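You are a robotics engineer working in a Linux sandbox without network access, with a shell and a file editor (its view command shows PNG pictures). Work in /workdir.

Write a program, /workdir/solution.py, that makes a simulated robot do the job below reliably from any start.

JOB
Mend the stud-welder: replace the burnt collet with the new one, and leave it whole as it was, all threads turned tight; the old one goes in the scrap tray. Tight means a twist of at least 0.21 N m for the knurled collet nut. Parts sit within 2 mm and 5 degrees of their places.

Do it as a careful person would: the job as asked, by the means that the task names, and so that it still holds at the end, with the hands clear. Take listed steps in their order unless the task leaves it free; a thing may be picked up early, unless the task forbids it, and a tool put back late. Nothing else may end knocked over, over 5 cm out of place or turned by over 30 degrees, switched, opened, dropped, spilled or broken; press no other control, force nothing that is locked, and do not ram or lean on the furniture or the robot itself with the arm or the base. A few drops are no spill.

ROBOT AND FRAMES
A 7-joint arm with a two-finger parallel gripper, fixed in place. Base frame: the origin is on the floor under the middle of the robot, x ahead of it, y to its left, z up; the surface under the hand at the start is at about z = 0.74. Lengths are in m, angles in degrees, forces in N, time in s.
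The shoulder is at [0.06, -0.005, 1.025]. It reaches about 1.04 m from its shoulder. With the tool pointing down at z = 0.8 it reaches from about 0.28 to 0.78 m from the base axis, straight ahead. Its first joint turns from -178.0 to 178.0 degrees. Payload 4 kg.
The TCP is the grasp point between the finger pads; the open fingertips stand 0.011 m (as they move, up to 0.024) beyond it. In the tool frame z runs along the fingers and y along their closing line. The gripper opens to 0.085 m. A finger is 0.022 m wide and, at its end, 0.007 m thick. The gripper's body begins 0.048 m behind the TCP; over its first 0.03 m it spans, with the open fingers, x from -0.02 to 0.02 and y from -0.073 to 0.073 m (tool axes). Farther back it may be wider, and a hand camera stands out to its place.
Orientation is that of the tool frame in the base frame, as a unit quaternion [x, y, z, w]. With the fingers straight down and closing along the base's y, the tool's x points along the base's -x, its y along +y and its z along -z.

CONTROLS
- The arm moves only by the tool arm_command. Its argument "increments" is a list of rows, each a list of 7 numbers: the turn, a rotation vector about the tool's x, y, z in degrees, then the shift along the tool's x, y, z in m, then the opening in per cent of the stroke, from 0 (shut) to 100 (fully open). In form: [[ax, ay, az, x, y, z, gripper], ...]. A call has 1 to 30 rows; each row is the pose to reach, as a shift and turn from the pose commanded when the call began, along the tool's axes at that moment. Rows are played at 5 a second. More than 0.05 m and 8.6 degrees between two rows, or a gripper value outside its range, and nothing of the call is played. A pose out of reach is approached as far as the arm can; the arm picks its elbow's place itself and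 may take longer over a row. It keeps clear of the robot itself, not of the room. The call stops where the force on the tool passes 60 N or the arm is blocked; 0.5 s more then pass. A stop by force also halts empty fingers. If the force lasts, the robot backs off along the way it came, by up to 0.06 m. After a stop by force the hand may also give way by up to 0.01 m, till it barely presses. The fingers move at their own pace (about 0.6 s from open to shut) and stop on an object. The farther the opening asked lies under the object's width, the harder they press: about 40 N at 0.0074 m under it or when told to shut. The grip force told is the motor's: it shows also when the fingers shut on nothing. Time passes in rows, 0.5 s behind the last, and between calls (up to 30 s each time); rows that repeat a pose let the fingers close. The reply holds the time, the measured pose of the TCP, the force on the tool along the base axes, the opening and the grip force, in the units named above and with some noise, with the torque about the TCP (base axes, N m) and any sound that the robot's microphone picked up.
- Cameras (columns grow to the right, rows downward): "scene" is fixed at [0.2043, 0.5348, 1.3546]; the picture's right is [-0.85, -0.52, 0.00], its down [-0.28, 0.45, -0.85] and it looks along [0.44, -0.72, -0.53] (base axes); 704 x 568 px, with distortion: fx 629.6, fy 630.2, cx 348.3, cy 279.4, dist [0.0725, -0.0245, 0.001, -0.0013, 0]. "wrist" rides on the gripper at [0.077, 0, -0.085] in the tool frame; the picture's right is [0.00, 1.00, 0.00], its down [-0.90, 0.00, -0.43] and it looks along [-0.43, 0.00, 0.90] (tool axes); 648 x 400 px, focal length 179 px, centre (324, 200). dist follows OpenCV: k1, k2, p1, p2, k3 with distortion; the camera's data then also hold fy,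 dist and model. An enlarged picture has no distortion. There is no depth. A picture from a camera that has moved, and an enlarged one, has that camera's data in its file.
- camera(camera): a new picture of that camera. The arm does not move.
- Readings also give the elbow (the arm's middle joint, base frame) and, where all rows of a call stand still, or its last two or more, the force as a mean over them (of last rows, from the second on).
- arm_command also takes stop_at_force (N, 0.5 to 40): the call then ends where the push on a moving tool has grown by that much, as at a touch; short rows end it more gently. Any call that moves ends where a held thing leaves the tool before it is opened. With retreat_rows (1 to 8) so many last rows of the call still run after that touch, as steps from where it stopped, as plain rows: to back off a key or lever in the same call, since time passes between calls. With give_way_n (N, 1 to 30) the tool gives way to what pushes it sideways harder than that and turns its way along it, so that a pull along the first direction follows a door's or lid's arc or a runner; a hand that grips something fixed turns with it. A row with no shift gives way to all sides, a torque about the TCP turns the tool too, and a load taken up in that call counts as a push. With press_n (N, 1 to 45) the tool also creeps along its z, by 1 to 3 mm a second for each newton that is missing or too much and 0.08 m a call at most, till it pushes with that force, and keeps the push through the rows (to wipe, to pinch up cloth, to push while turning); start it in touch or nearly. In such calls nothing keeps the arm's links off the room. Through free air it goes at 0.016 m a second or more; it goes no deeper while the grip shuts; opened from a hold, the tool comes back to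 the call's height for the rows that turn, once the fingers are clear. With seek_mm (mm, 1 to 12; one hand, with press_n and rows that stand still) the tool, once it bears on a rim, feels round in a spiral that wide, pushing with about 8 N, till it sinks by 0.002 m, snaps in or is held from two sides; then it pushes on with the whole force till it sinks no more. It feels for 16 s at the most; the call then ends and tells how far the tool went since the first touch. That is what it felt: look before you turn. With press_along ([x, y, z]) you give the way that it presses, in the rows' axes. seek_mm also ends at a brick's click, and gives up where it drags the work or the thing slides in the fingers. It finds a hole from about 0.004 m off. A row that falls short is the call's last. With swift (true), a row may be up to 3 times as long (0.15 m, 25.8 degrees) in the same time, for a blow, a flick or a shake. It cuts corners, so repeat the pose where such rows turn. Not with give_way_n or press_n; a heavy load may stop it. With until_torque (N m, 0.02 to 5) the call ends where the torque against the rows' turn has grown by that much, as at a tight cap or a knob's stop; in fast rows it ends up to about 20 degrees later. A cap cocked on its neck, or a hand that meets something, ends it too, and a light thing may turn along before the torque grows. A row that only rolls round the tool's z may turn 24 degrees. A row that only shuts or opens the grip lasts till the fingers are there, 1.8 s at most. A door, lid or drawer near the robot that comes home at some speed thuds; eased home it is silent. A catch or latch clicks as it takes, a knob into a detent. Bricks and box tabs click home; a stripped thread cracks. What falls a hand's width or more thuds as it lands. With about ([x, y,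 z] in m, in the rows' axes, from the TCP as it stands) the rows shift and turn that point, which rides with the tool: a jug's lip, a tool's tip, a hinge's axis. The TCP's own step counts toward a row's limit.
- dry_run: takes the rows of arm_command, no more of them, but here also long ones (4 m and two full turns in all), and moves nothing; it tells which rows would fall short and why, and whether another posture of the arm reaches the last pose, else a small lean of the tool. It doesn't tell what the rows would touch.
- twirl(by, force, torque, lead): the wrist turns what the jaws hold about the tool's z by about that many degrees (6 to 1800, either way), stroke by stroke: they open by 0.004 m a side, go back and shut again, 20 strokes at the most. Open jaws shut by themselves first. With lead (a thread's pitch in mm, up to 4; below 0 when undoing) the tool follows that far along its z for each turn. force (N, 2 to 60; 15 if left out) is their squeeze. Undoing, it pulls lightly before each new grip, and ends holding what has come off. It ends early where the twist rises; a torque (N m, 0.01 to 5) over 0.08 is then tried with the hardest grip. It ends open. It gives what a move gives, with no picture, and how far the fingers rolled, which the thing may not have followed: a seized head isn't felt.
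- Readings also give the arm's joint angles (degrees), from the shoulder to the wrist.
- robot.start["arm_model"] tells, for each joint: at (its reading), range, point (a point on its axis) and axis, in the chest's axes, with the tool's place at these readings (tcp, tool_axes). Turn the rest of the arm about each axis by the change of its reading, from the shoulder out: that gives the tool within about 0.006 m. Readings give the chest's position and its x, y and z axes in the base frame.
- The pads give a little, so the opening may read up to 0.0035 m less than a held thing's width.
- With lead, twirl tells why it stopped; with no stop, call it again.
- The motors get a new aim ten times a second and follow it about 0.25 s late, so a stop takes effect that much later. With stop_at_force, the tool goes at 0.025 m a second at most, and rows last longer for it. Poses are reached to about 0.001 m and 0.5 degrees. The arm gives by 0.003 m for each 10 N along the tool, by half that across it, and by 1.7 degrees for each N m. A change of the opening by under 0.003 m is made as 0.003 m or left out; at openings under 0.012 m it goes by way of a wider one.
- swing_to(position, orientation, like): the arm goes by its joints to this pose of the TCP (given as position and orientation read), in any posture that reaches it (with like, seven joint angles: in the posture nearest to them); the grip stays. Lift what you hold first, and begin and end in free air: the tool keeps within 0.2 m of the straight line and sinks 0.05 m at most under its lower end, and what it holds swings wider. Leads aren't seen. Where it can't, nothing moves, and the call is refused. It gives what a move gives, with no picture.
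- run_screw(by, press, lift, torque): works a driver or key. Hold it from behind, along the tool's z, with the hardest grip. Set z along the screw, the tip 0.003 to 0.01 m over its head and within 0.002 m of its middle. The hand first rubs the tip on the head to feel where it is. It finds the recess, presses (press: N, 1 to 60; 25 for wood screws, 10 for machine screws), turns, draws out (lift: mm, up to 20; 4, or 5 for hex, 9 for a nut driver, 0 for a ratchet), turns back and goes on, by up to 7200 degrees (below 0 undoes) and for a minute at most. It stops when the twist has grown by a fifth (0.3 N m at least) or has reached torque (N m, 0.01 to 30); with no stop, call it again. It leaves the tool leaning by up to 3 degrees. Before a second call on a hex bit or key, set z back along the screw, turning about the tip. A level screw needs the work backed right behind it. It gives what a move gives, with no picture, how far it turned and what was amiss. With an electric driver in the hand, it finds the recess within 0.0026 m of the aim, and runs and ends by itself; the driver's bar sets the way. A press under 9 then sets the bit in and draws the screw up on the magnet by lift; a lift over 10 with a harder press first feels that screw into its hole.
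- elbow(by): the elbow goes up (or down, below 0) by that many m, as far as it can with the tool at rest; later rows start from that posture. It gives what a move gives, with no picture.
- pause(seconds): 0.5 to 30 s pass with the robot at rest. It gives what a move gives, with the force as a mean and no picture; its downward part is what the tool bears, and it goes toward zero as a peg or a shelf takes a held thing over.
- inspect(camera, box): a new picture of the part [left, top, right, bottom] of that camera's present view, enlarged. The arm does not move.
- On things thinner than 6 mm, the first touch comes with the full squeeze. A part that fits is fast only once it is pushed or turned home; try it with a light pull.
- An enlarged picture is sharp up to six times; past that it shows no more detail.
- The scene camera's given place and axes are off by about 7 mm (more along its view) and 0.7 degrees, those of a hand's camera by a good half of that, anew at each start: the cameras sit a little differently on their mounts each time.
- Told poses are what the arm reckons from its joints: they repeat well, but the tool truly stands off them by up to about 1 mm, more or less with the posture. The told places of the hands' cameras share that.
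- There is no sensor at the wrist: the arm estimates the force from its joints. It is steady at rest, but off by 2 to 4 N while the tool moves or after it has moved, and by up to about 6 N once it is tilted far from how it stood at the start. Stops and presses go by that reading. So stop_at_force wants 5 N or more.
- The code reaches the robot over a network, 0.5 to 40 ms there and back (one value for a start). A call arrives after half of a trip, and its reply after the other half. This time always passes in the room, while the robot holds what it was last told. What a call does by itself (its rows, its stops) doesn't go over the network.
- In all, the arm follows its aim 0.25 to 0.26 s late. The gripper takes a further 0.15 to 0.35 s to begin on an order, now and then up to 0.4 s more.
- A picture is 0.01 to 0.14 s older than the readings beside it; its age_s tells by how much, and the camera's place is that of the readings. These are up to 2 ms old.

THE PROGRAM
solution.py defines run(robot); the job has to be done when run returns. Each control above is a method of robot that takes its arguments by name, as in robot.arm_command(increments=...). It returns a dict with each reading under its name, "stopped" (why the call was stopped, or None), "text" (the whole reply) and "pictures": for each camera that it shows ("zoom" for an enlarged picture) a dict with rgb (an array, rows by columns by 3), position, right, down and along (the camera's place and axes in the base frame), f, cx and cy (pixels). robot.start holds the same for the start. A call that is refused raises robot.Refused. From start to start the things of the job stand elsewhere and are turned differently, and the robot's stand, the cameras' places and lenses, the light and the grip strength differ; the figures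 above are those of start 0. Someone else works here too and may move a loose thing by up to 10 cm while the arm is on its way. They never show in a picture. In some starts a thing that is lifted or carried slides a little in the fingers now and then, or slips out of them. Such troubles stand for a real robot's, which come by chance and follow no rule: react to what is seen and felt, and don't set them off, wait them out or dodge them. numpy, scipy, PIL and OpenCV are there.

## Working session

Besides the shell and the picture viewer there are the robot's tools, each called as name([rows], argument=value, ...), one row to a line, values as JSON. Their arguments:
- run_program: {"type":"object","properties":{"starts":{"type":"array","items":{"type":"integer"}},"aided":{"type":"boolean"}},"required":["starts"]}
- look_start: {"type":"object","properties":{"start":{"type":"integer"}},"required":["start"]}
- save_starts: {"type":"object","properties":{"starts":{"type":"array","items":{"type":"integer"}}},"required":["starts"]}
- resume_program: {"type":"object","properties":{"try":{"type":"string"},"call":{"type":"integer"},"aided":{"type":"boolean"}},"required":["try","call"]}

Start 0 reads:
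time: 0.0
position: [0.4329, -0.1593, 1.0966]
orientation: [0.0, 1.0, 0.0, 0.0]
ft_force: [0.0, 0.0, 0.0]
ft_torque: [0.0, 0.0, 0.0]
grip_width: 0.0853
grasp_force: 0.1
joint angles: [-4.8, 12.9, 24.1, 83.3, -5.3, 84.9, -151.1]
elbow: [0.156, -0.0138, 1.434]
chest position: [-0.0001, -0.0001, 1.0249]
chest axes: [[1.0, 0.0, 0.0], [0.0, 1.0, 0.0], [0.0, 0.0, 1.0]]
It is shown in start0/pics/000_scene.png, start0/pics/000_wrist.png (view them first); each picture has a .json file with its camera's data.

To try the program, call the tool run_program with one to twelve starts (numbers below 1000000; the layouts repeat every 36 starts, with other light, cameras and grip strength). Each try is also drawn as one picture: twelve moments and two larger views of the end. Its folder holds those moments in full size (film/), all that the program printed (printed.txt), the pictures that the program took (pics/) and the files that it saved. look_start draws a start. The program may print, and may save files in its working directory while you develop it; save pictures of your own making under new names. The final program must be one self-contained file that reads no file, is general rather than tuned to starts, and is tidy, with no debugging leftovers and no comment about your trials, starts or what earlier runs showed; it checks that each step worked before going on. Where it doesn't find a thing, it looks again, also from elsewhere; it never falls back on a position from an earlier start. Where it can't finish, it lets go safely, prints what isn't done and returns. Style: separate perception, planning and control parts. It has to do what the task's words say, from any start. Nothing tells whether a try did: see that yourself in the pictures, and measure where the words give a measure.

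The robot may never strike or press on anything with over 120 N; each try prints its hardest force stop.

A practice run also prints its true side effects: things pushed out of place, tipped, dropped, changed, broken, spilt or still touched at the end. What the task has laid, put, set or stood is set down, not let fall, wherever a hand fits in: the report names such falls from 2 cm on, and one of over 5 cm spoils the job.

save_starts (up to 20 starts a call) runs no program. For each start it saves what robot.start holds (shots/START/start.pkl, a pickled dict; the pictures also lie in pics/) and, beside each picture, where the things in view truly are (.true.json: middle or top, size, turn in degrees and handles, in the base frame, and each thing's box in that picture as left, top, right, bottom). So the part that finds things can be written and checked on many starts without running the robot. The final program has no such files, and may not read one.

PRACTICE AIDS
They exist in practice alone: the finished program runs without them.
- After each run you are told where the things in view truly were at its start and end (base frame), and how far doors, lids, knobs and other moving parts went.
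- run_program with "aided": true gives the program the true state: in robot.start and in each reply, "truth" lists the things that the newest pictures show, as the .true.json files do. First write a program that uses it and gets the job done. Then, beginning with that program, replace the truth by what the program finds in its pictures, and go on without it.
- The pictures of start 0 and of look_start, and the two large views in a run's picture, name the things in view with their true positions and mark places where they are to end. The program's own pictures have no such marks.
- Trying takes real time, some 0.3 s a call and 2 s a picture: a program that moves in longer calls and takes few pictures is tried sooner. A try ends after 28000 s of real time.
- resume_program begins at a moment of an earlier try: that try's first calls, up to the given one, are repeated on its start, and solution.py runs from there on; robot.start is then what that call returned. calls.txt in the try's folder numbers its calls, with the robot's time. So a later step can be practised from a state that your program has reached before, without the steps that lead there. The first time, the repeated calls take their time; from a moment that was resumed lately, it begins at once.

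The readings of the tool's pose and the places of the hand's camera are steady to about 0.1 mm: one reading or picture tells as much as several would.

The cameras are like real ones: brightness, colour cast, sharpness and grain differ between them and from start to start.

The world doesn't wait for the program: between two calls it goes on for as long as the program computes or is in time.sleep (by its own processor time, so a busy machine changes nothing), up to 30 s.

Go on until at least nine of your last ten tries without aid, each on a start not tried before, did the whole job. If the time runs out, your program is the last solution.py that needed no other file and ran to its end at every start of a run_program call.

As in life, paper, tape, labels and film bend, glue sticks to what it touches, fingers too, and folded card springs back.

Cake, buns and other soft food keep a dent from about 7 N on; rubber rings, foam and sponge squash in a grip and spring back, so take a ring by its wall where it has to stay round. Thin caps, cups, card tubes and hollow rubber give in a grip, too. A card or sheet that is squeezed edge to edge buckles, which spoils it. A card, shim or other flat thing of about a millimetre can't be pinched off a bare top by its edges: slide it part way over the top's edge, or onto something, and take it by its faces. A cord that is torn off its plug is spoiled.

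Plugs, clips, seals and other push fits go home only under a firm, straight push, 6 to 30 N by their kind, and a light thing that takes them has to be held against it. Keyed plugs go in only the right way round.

```bash
cd /workdir; ls -laR . | head -50; cat start0/pics/*.json; nproc; free -g
```

```text
.:
total 16
drwxr-xr-x  4 agent agent 4096 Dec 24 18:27 .
drwxr-xr-x 22 root  root  4096 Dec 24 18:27 ..
drwxr-xr-x  2 agent agent 4096 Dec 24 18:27 pics
drwxr-xr-x  3 agent agent 4096 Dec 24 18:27 start0

./pics:
total 8
drwxr-xr-x 2 agent agent 4096 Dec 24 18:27 .
drwxr-xr-x 4 agent agent 4096 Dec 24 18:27 ..

./start0:
total 12
drwxr-xr-x 3 agent agent 4096 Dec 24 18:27 .
drwxr-xr-x 4 agent agent 4096 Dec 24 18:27 ..
drwxr-xr-x 2 agent agent 4096 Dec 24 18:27 pics

./start0/pics:
total 864
drwxr-xr-x 2 agent agent   4096 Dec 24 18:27 .
drwxr-xr-x 3 agent agent   4096 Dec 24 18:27 ..
-rw-r--r-- 1 agent agent    277 Jan  1  1970 000_scene.json
-rw-r--r-- 1 agent agent 569977 Jan  1  1970 000_scene.png
-rw-r--r-- 1 agent agent    196 Jan  1  1970 000_wrist.json
-rw-r--r-- 1 agent agent 293272 Jan  1  1970 000_wrist.png
{"position": [0.2043, 0.5348, 1.3546], "right": [-0.8515, -0.5243, 0.0], "down": [-0.2778, 0.4512, -0.8481], "along": [0.4446, -0.7222, -0.5298], "f": 629.6, "cx": 348.3, "cy": 279.4, "fy": 630.2, "dist": [0.0725, -0.0245, 0.001, -0.0013, 0], "model": "radial", "age_s": 0.121}{"position": [0.3561, -0.1594, 1.1806], "right": [0.0002, 1.0, 0.0025], "down": [0.9034, -0.0013, 0.4288], "along": [0.4288, 0.0022, -0.9034], "f": 179.1, "cx": 324.0, "cy": 200.0, "age_s": 0.034}2
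               total        used        free      shared  buff/cache   available
Mem:               3           0           3           0           0           3
Swap:              0           0           0
```

View /workdir/start0/pics/000_scene.png

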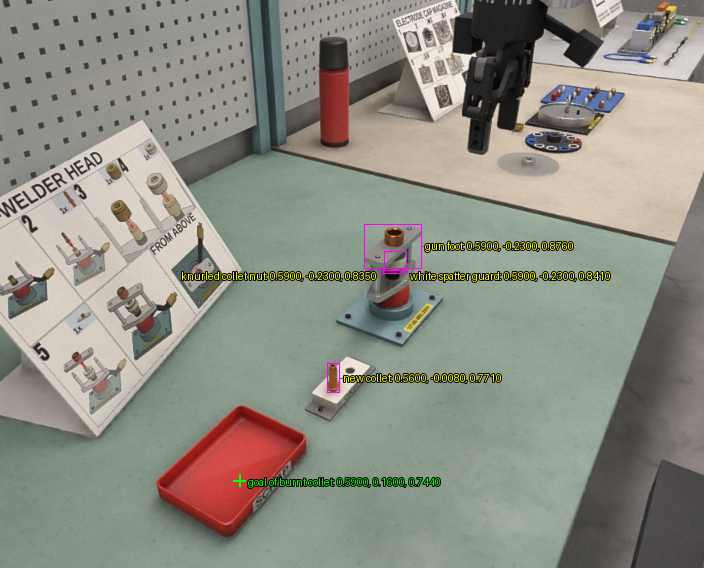

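View /workdir/start0/pics/000_wrist.png

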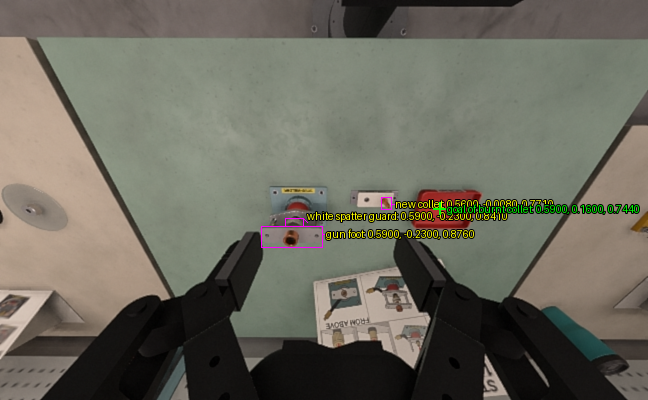

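save_starts(starts=[0,1,2,3,4,5,6,7,8,9,10,11,12,13,14,15,16,17,18,19])

```text
shots/0: start.pkl, pics/000_scene.true.json, pics/000_wrist.true.json
shots/1: start.pkl, pics/000_scene.true.json, pics/000_wrist.true.json
shots/2: start.pkl, pics/000_scene.true.json, pics/000_wrist.true.json
shots/3: start.pkl, pics/000_scene.true.json, pics/000_wrist.true.json
shots/4: start.pkl, pics/000_scene.true.json, pics/000_wrist.true.json
shots/5: start.pkl, pics/000_scene.true.json, pics/000_wrist.true.json
shots/6: start.pkl, pics/000_scene.true.json, pics/000_wrist.true.json
shots/7: start.pkl, pics/000_scene.true.json, pics/000_wrist.true.json
shots/8: start.pkl, pics/000_scene.true.json, pics/000_wrist.true.json
shots/9: start.pkl, pics/000_scene.true.json, pics/000_wrist.true.json
shots/10: start.pkl, pics/000_scene.true.json, pics/000_wrist.true.json
shots/11: start.pkl, pics/000_scene.true.json, pics/000_wrist.true.json
shots/12: start.pkl, pics/000_scene.true.json, pics/000_wrist.true.json
shots/13: start.pkl, pics/000_scene.true.json, pics/000_wrist.true.json
shots/14: start.pkl, pics/000_scene.true.json, pics/000_wrist.true.json
shots/15: start.pkl, pics/000_scene.true.json, pics/000_wrist.true.json
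shots/16: start.pkl, pics/000_scene.true.json, pics/000_wrist.true.json
shots/17: start.pkl, pics/000_scene.true.json, pics/000_wrist.true.json
shots/18: start.pkl, pics/000_scene.true.json, pics/000_wrist.true.json
shots/19: start.pkl, pics/000_scene.true.json, pics/000_wrist.true.json
```

```bash
cd /workdir; ls shots/0 shots/0/pics; cat shots/0/pics/*.true.json; python3 -c "
import pickle
d=pickle.load(open('shots/0/start.pkl','rb'))
for k,v in d.items():
    if k=='pictures':
        for c,p in v.items(): print(c,{a:(b.shape if a=='rgb' else b) for a,b in p.items()})
    else: print(k,v)
"; python3 -V; pip list 2>/dev/null
```

```text
shots/0:
pics
start.pkl

shots/0/pics:
000_scene.json
000_scene.png
000_scene.true.json
000_wrist.json
000_wrist.png
000_wrist.true.json
{"time_s": 0.0, "things": [{"name": "new collet", "centre": [0.56, -0.008, 0.771], "size": [0.018, 0.018, 0.054], "yaw": 169.0, "tilt": 0, "foot_top_z": [0.744, 0.798], "box": [327, 363, 339, 392]}, {"name": "white spatter guard", "centre": [0.59, -0.23, 0.841], "size": [0.04, 0.04, 0.016], "yaw": -90.0, "tilt": 0, "foot_top_z": [0.833, 0.849], "box": [384, 251, 406, 270]}, {"name": "knurled collet nut", "centre": [0.59, -0.23, 0.835], "size": [0.032, 0.032, 0.02], "yaw": -90.0, "tilt": 0, "foot_top_z": [0.825, 0.845], "box": [383, 268, 403, 273]}, {"name": "gun foot", "centre": [0.59, -0.23, 0.876], "size": [0.128, 0.038, 0.027], "yaw": -90.0, "tilt": 0, "foot_top_z": [0.862, 0.889], "box": [364, 224, 421, 268]}, {"name": "scrap", "top": [0.59, 0.16, 0.744], "size": [0.144, 0.104], "yaw": -90.0}]}{"time_s": 0.0, "things": [{"name": "new collet", "centre": [0.56, -0.008, 0.771], "size": [0.018, 0.018, 0.054], "yaw": 169.0, "tilt": 0, "foot_top_z": [0.744, 0.798], "box": [381, 197, 391, 209]}, {"name":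 "white spatter guard", "centre": [0.59, -0.23, 0.841], "size": [0.04, 0.04, 0.016], "yaw": -90.0, "tilt": 0, "foot_top_z": [0.833, 0.849], "box": [285, 218, 303, 226]}, {"name": "knurled collet nut", "centre": [0.59, -0.23, 0.835], "size": [0.032, 0.032, 0.02], "yaw": -90.0, "tilt": 0, "foot_top_z": [0.825, 0.845]}, {"name": "gun foot", "centre": [0.59, -0.23, 0.876], "size": [0.128, 0.038, 0.027], "yaw": -90.0, "tilt": 0, "foot_top_z": [0.862, 0.889], "box": [261, 226, 322, 247]}, {"name": "scrap", "top": [0.59, 0.16, 0.744], "size": [0.144, 0.104], "yaw": -90.0}]}stopped None
text time: 0.0
position: [0.4329, -0.1593, 1.0966]
orientation: [0.0, 1.0, 0.0, 0.0]
ft_force: [0.0, 0.0, 0.0]
ft_torque: [0.0, 0.0, 0.0]
grip_width: 0.0853
grasp_force: 0.1
joint angles: [-4.8, 12.9, 24.1, 83.3, -5.3, 84.9, -151.1]
elbow: [0.156, -0.0138, 1.434]
chest position: [-0.0001, -0.0001, 1.0249]
chest axes: [[1.0, 0.0, 0.0], [0.0, 1.0, 0.0], [0.0, 0.0, 1.0]]
time 0.0
position [0.4329, -0.1593, 1.0966]
orientation [0.0, 1.0, 0.0, 0.0]
ft_force [0.0, 0.0, 0.0]
ft_torque [0.0, 0.0, 0.0]
grip_width 0.0853
grasp_force 0.1
joint angles [-4.8, 12.9, 24.1, 83.3, -5.3, 84.9, -151.1]
elbow [0.156, -0.0138, 1.434]
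chest position [-0.0001, -0.0001, 1.0249]
chest axes [[1.0, 0.0, 0.0], [0.0, 1.0, 0.0], [0.0, 0.0, 1.0]]
scene {'position': array([0.2043, 0.5348, 1.3546]), 'right': array([-0.8515, -0.5243,  0.    ]), 'down': array([-0.2778,  0.4512, -0.8481]), 'along': array([ 0.4446, -0.7222, -0.5298]), 'f': 629.6, 'cx': 348.3, 'cy': 279.4, 'fy': 630.2, 'dist': array([ 0.0725, -0.0245,  0.001 , -0.0013,  0.    ]), 'model': 'radial', 'age_s': 0.121, 'rgb': (568, 704, 3)}
wrist {'position': array([ 0.3561, -0.1594,  1.1806]), 'right': array([2.0e-04, 1.0e+00, 2.5e-03]), 'down': array([ 0.9034, -0.0013,  0.4288]), 'along': array([ 0.4288,  0.0022, -0.9034]), 'f': 179.1, 'cx': 324.0, 'cy': 200.0, 'age_s': 0.034, 'rgb': (400, 648, 3)}
arm_model {'at': [-4.82, 12.89, 24.15, 83.28, -5.26, 84.95, -151.08], 'range': [[-175.0, 175.0], [-126.0, 126.0], [-175.0, 175.0], [2.0, 145.0], [-175.0, 175.0], [-117.0, 117.0], [-175.0, 175.0]], 'point': [[0.06, 0.0, -0.1284], [0.0595, -0.0054, 0.0], [0.1058, -0.0157, 0.2051], [0.1556, -0.014, 0.4096], [0.3404, -0.1088, 0.3906], [0.4328, -0.1596, 0.3813], [0.4329, -0.1594, 0.2138]], 'axis': [[0.0, 0.0, 1.0], [0.0841, 0.9965, 0.0], [-0.2223, 0.0188, -0.9748], [0.4741, 0.8757, -0.0913], [-0.8721, 0.4813, 0.0881], [0.4832, 0.8755, 0.0001], [0.0, -0.0001, 1.0]], 'slides': [False, False, False, False, False, False, False], 'tcp': [0.4329, -0.1594, 0.0718], 'tool_axes': [[-1.0, -0.0004, 0.0], [-0.0004, 1.0, 0.0001], [0.0, 0.0001, -1.0]]}
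Python 3.13.15
```

```bash
cd /workdir; python3 -c "import numpy, scipy, cv2, PIL; print(numpy.__version__, scipy.__version__, cv2.__version__, PIL.__version__)"
cat > solution.py <<'E'
def run(robot):
    r=robot.inspect(camera="scene", box=[0,110,260,440]); print(r['text'])
    print({k:v for k,v in r['pictures']['zoom'].items() if k!='rgb'}, r['pictures']['zoom']['rgb'].shape)
    robot.inspect(camera="scene", box=[320,210,460,350])
    robot.inspect(camera="scene", box=[290,340,390,430])
    r=robot.inspect(camera="wrist", box=[240,170,350,260])
    print({k:v for k,v in r['pictures']['zoom'].items() if k!='rgb'}, r['pictures']['zoom']['rgb'].shape)
E
python3 - <<'E'
import json,glob
for s in range(20):
    t={}
    for f in glob.glob(f'shots/{s}/pics/*.true.json'):
        for x in json.load(open(f))['things']: t[x['name']]=x
    print(s)
    for n,x in t.items(): print('   ',n,x.get('centre',x.get('top')),x['size'],x['yaw'],x.get('foot_top_z'))
E
```

```text
2.3.5 1.16.1 4.12.0 12.3.0
0
    new collet [0.56, -0.008, 0.771] [0.018, 0.018, 0.054] 169.0 [0.744, 0.798]
    white spatter guard [0.59, -0.23, 0.841] [0.04, 0.04, 0.016] -90.0 [0.833, 0.849]
    knurled collet nut [0.59, -0.23, 0.835] [0.032, 0.032, 0.02] -90.0 [0.825, 0.845]
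    gun foot [0.59, -0.23, 0.876] [0.128, 0.038, 0.027] -90.0 [0.862, 0.889]
    scrap [0.59, 0.16, 0.744] [0.144, 0.104] -90.0 None
1
    new collet [0.543, -0.02, 0.767] [0.018, 0.018, 0.054] 128.0 [0.74, 0.794]
    white spatter guard [0.64, -0.28, 0.841] [0.04, 0.04, 0.016] -90.0 [0.833, 0.849]
    gun foot [0.64, -0.28, 0.876] [0.128, 0.038, 0.027] -90.0 [0.862, 0.889]
    scrap [0.64, 0.11, 0.744] [0.144, 0.104] -90.0 None
2
    new collet [0.59, -0.224, 0.767] [0.018, 0.018, 0.054] 152.0 [0.74, 0.794]
    white spatter guard [0.69, -0.23, 0.841] [0.04, 0.04, 0.016] -90.0 [0.833, 0.849]
    gun foot [0.69, -0.23, 0.876] [0.128, 0.038, 0.027] -90.0 [0.862, 0.889]
    scrap [0.69, 0.16, 0.744] [0.144, 0.104] -90.0 None
    scrap tray [0.69, 0.16, 0.752] [0.15, 0.11, 0.025] -90.0 [0.74, 0.765]
3
    new collet [0.761, 0.061, 0.767] [0.018, 0.018, 0.054] 76.0 [0.74, 0.794]
    white spatter guard [0.69, -0.13, 0.841] [0.04, 0.04, 0.016] -90.0 [0.833, 0.849]
    knurled collet nut [0.69, -0.13, 0.835] [0.032, 0.032, 0.02] -90.0 [0.825, 0.845]
    gun foot [0.69, -0.13, 0.876] [0.128, 0.038, 0.027] -90.0 [0.862, 0.889]
    scrap [0.69, 0.26, 0.744] [0.144, 0.104] -90.0 None
4
    new collet [0.572, 0.003, 0.767] [0.018, 0.018, 0.054] -33.0 [0.74, 0.794]
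    white spatter guard [0.64, -0.08, 0.841] [0.04, 0.04, 0.016] -90.0 [0.833, 0.849]
    gun foot [0.64, -0.08, 0.876] [0.128, 0.038, 0.027] -90.0 [0.862, 0.889]
    scrap [0.64, 0.31, 0.744] [0.144, 0.104] -90.0 None
5
    new collet [0.618, 0.054, 0.767] [0.018, 0.018, 0.054] -129.0 [0.74, 0.794]
    white spatter guard [0.59, -0.08, 0.841] [0.04, 0.04, 0.016] -90.0 [0.833, 0.849]
    knurled collet nut [0.59, -0.08, 0.835] [0.032, 0.032, 0.02] -90.0 [0.825, 0.845]
    gun foot [0.59, -0.08, 0.876] [0.128, 0.038, 0.027] -90.0 [0.862, 0.889]
    scrap [0.59, 0.31, 0.744] [0.144, 0.104] -90.0 None
6
    new collet [0.47, -0.014, 0.767] [0.018, 0.018, 0.054] -144.0 [0.74, 0.794]
    white spatter guard [0.59, -0.13, 0.841] [0.04, 0.04, 0.016] -90.0 [0.833, 0.849]
    gun foot [0.59, -0.13, 0.876] [0.128, 0.038, 0.027] -90.0 [0.862, 0.889]
    scrap [0.59, 0.26, 0.744] [0.144, 0.104] -90.0 None
7
    new collet [0.826, -0.182, 0.767] [0.018, 0.018, 0.054] -147.0 [0.74, 0.794]
    white spatter guard [0.64, -0.23, 0.841] [0.04, 0.04, 0.016] -90.0 [0.833, 0.849]
    knurled collet nut [0.64, -0.23, 0.835] [0.032, 0.032, 0.02] -90.0 [0.825, 0.845]
    gun foot [0.64, -0.23, 0.876] [0.128, 0.038, 0.027] -90.0 [0.862, 0.889]
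    scrap [0.64, 0.16, 0.744] [0.144, 0.104] -90.0 None
8
    new collet [0.648, 0.055, 0.767] [0.018, 0.018, 0.054] 69.0 [0.74, 0.794]
    white spatter guard [0.59, -0.13, 0.841] [0.04, 0.04, 0.016] -90.0 [0.833, 0.849]
    knurled collet nut [0.59, -0.13, 0.835] [0.032, 0.032, 0.02] -90.0 [0.825, 0.845]
    gun foot [0.59, -0.13, 0.876] [0.128, 0.038, 0.027] -90.0 [0.862, 0.889]
    scrap [0.59, 0.26, 0.744] [0.144, 0.104] -90.0 None
9
    new collet [0.47, -0.12, 0.767] [0.018, 0.018, 0.054] 175.0 [0.74, 0.794]
    white spatter guard [0.64, -0.13, 0.841] [0.04, 0.04, 0.016] -90.0 [0.833, 0.849]
    knurled collet nut [0.64, -0.13, 0.835] [0.032, 0.032, 0.02] -90.0 [0.825, 0.845]
    gun foot [0.64, -0.13, 0.876] [0.128, 0.038, 0.027] -90.0 [0.862, 0.889]
    scrap [0.64, 0.26, 0.744] [0.144, 0.104] -90.0 None
10
    new collet [0.605, -0.07, 0.767] [0.018, 0.018, 0.054] 36.0 [0.74, 0.794]
    white spatter guard [0.69, -0.18, 0.841] [0.04, 0.04, 0.016] -90.0 [0.833, 0.849]
    gun foot [0.69, -0.18, 0.876] [0.128, 0.038, 0.027] -90.0 [0.862, 0.889]
    burnt collet [0.69, -0.18, 0.845] [0.018, 0.018, 0.054] -90.0 [0.818, 0.872]
    scrap [0.69, 0.21, 0.744] [0.144, 0.104] -90.0 None
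11
    new collet [0.637, -0.059, 0.767] [0.018, 0.018, 0.054] -152.0 [0.74, 0.794]
    white spatter guard [0.64, -0.28, 0.841] [0.04, 0.04, 0.016] -90.0 [0.833, 0.849]
    knurled collet nut [0.64, -0.28, 0.835] [0.032, 0.032, 0.02] -90.0 [0.825, 0.845]
    gun foot [0.64, -0.28, 0.876] [0.128, 0.038, 0.027] -90.0 [0.862, 0.889]
    burnt collet [0.64, -0.28, 0.845] [0.018, 0.018, 0.054] -90.0 [0.818, 0.872]
    scrap [0.64, 0.11, 0.744] [0.144, 0.104] -90.0 None
    scrap tray [0.64, 0.11, 0.752] [0.15, 0.11, 0.025] -90.0 [0.74, 0.765]
12
    new collet [0.44, -0.67, 0.767] [0.018, 0.018, 0.054] -60.0 [0.74, 0.794]
    white spatter guard [0.255, -0.58, 0.841] [0.04, 0.04, 0.016] -135.0 [0.833, 0.849]
    knurled collet nut [0.255, -0.58, 0.835] [0.032, 0.032, 0.02] -135.0 [0.825, 0.845]
    gun foot [0.255, -0.58, 0.876] [0.128, 0.038, 0.027] -135.0 [0.862, 0.889]
    scrap [0.53, -0.304, 0.744] [0.144, 0.104] -135.0 None
    scrap tray [0.53, -0.304, 0.752] [0.15, 0.11, 0.025] -135.0 [0.74, 0.765]
13
    new collet [0.651, 0.035, 0.767] [0.018, 0.018, 0.054] -92.0 [0.74, 0.794]
    white spatter guard [0.59, -0.18, 0.841] [0.04, 0.04, 0.016] -90.0 [0.833, 0.849]
    gun foot [0.59, -0.18, 0.876] [0.128, 0.038, 0.027] -90.0 [0.862, 0.889]
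    scrap [0.59, 0.21, 0.744] [0.144, 0.104] -90.0 None
14
    new collet [0.55, 0.128, 0.771] [0.018, 0.018, 0.054] 130.0 [0.744, 0.798]
    white spatter guard [0.59, -0.13, 0.841] [0.04, 0.04, 0.016] -90.0 [0.833, 0.849]
    knurled collet nut [0.59, -0.13, 0.835] [0.032, 0.032, 0.02] -90.0 [0.825, 0.845]
    gun foot [0.59, -0.13, 0.876] [0.128, 0.038, 0.027] -90.0 [0.862, 0.889]
    scrap [0.59, 0.26, 0.744] [0.144, 0.104] -90.0 None
15
    new collet [0.724, -0.269, 0.767] [0.018, 0.018, 0.054] 132.0 [0.74, 0.794]
    white spatter guard [0.64, -0.28, 0.841] [0.04, 0.04, 0.016] -90.0 [0.833, 0.849]
    knurled collet nut [0.64, -0.28, 0.835] [0.032, 0.032, 0.02] -90.0 [0.825, 0.845]
    gun foot [0.64, -0.28, 0.876] [0.128, 0.038, 0.027] -90.0 [0.862, 0.889]
    burnt collet [0.64, -0.28, 0.845] [0.018, 0.018, 0.054] -90.0 [0.818, 0.872]
    scrap [0.64, 0.11, 0.744] [0.144, 0.104] -90.0 None
    scrap tray [0.64, 0.11, 0.752] [0.15, 0.11, 0.025] -90.0 [0.74, 0.765]
16
    new collet [0.577, -0.043, 0.767] [0.018, 0.018, 0.054] -109.0 [0.74, 0.794]
    white spatter guard [0.64, -0.23, 0.841] [0.04, 0.04, 0.016] -90.0 [0.833, 0.849]
    knurled collet nut [0.64, -0.23, 0.835] [0.032, 0.032, 0.02] -90.0 [0.825, 0.845]
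    gun foot [0.64, -0.23, 0.876] [0.128, 0.038, 0.027] -90.0 [0.862, 0.889]
    scrap [0.64, 0.16, 0.744] [0.144, 0.104] -90.0 None
17
    new collet [0.747, 0.019, 0.767] [0.018, 0.018, 0.054] -77.0 [0.74, 0.794]
    white spatter guard [0.64, -0.08, 0.841] [0.04, 0.04, 0.016] -90.0 [0.833, 0.849]
    knurled collet nut [0.64, -0.08, 0.835] [0.032, 0.032, 0.02] -90.0 [0.825, 0.845]
    gun foot [0.64, -0.08, 0.876] [0.128, 0.038, 0.027] -90.0 [0.862, 0.889]
    scrap [0.64, 0.31, 0.744] [0.144, 0.104] -90.0 None
18
    new collet [0.672, -0.033, 0.767] [0.018, 0.018, 0.054] -2.0 [0.74, 0.794]
    white spatter guard [0.59, -0.18, 0.841] [0.04, 0.04, 0.016] -90.0 [0.833, 0.849]
    knurled collet nut [0.59, -0.18, 0.835] [0.032, 0.032, 0.02] -90.0 [0.825, 0.845]
    gun foot [0.59, -0.18, 0.876] [0.128, 0.038, 0.027] -90.0 [0.862, 0.889]
    scrap [0.59, 0.21, 0.744] [0.144, 0.104] -90.0 None
    scrap tray [0.59, 0.21, 0.752] [0.15, 0.11, 0.025] -90.0 [0.74, 0.765]
19
    new collet [0.607, -0.143, 0.767] [0.018, 0.018, 0.054] 102.0 [0.74, 0.794]
    white spatter guard [0.59, -0.28, 0.841] [0.04, 0.04, 0.016] -90.0 [0.833, 0.849]
    knurled collet nut [0.59, -0.28, 0.835] [0.032, 0.032, 0.02] -90.0 [0.825, 0.845]
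    gun foot [0.59, -0.28, 0.876] [0.128, 0.038, 0.027] -90.0 [0.862, 0.889]
    scrap [0.59, 0.11, 0.744] [0.144, 0.104] -90.0 None
    scrap tray [0.59, 0.11, 0.752] [0.15, 0.11, 0.025] -90.0 [0.74, 0.765]
```

run_program(starts=[0], aided=true)

```text
start 0: the program ran to its end; ended at 0 s after 4 calls; force stops 0; side effects: none; picture: runs/002_start0/film.png
truly, at the start (base frame, m): new collet middle [0.56, -0.008, 0.771], turned 169.0 degrees; white spatter guard middle [0.59, -0.23, 0.841], turned -90.0 degrees; knurled collet nut middle [0.59, -0.23, 0.835], turned -90.0 degrees; gun foot middle [0.59, -0.23, 0.876], turned -90.0 degrees; scrap top [0.59, 0.16, 0.744], turned -90.0 degrees
truly, at the end (base frame, m): new collet middle [0.56, -0.008, 0.771], turned 169.0 degrees; white spatter guard middle [0.59, -0.23, 0.841], turned -90.0 degrees; knurled collet nut middle [0.59, -0.23, 0.835], turned -90.0 degrees; gun foot middle [0.59, -0.23, 0.876], turned -90.0 degrees; burnt collet middle [0.59, -0.23, 0.845], turned -90.0 degrees; scrap top [0.59, 0.16, 0.744], turned -90.0 degrees
1.74 times; it has an f, cx and cy of its own
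{'position': array([0.2043, 0.5348, 1.3546]), 'right': array([-0.8515, -0.5243,  0.    ]), 'down': array([-0.2778,  0.4512, -0.8481]), 'along': array([ 0.4446, -0.7222, -0.5298]), 'f': 1094.8, 'cx': 612.9, 'cy': 292.5, 'age_s': 0.084} (570, 704, 3)
{'position': array([ 0.3561, -0.1592,  1.1806]), 'right': array([-4.0e-04,  1.0e+00,  2.9e-03]), 'down': array([ 9.034e-01, -9.000e-04,  4.289e-01]), 'along': array([ 0.4289,  0.0028, -0.9034]), 'f': 796.0, 'cx': 452.9, 'cy': 133.3, 'age_s': 0.034} (400, 648, 3)
```

```bash
cd /workdir; ls -R runs/002_start0; cat runs/002_start0/calls.txt
```

```text
runs/002_start0:
calls.txt
film
film.png
pics
printed.txt
solution.py

runs/002_start0/film:
00_0s.png
01_0s.png
02_0s.png
03_0s.png
04_0s.png
05_0s.png
06_0s.png
07_0s.png
08_0s.png
09_0s.png
10_0s.png
11_0s.png

runs/002_start0/pics:
000_scene.json
000_scene.png
000_wrist.json
000_wrist.png
001_zoom.json
001_zoom.png
002_zoom.json
002_zoom.png
003_zoom.json
003_zoom.png
004_zoom.json
004_zoom.png
1 0.0 s inspect
2 0.1 s inspect
3 0.1 s inspect
4 0.1 s inspect
```

View /workdir/runs/002_start0/pics/001_zoom.png

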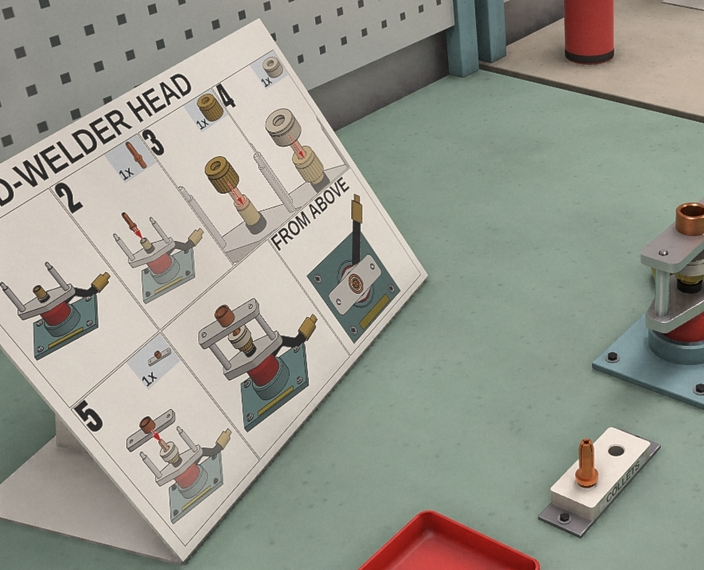

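View /workdir/runs/002_start0/pics/002_zoom.png

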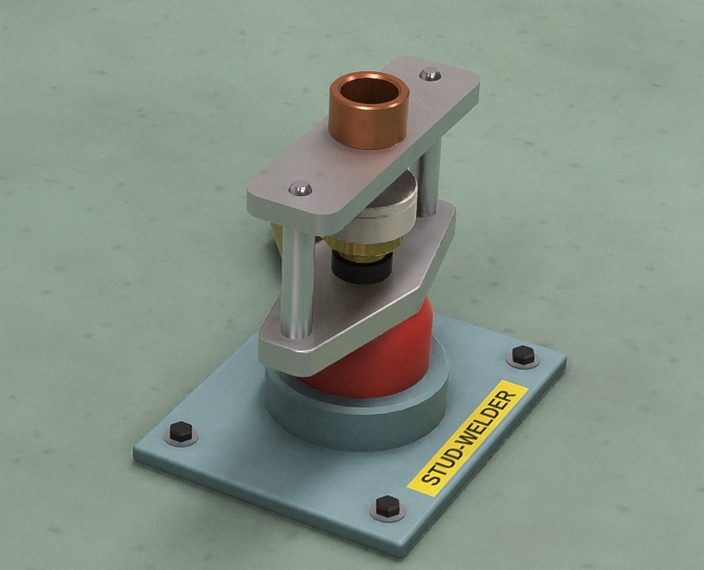

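View /workdir/runs/002_start0/pics/003_zoom.png

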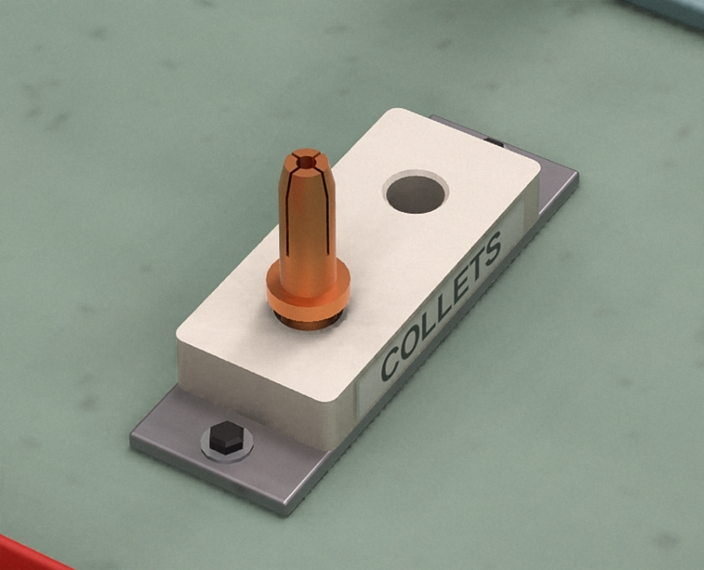

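View /workdir/runs/002_start0/film.png

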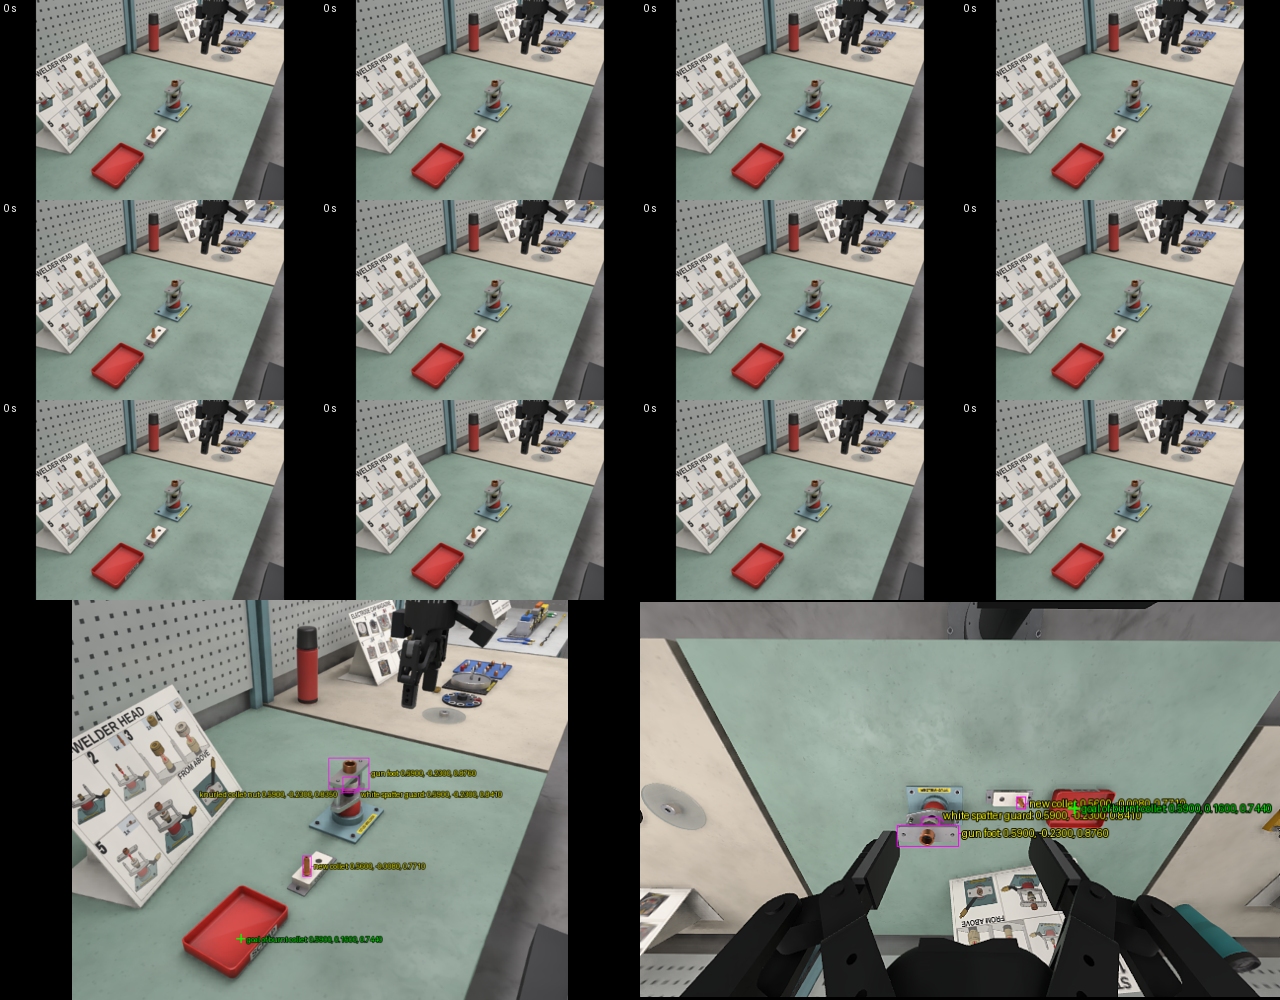

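```bash
cd /workdir; mkdir -p v; cat > mont.py <<'E'
import sys, cv2, numpy as np
def mont(files,out,cols=3,scale=1.0,labels=None):
    ims=[cv2.imread(f) if isinstance(f,str) else f for f in files]
    ims=[cv2.resize(i,None,fx=scale,fy=scale,interpolation=cv2.INTER_AREA if scale<1 else cv2.INTER_CUBIC) for i in ims]
    h=max(i.shape[0] for i in ims); w=max(i.shape[1] for i in ims)
    rows=(len(ims)+cols-1)//cols
    M=np.zeros((rows*h,cols*w,3),np.uint8)
    for k,i in enumerate(ims):
        y,x=(k//cols)*h,(k%cols)*w
        M[y:y+i.shape[0],x:x+i.shape[1]]=i
        t=labels[k] if labels else (files[k][-28:] if isinstance(files[k],str) else str(k))
        cv2.putText(M,str(t),(x+4,y+14),0,0.45,(0,255,255),1)
    cv2.imwrite(out,M)
if __name__=='__main__':
    mont(sys.argv[4:],sys.argv[1],int(sys.argv[2]),float(sys.argv[3]))
E
python3 mont.py v/a.png 3 0.8 shots/{1,2,3,4,5,6,7,8,9}/pics/000_scene.png
python3 mont.py v/b.png 3 0.8 shots/{10,11,12,13,14,15,16,17,18}/pics/000_scene.png
python3 mont.py v/c.png 3 0.9 shots/{1,2,3,6,7,9,12,15,17,18,19,14}/pics/000_wrist.png
```

```text
(no output)
```

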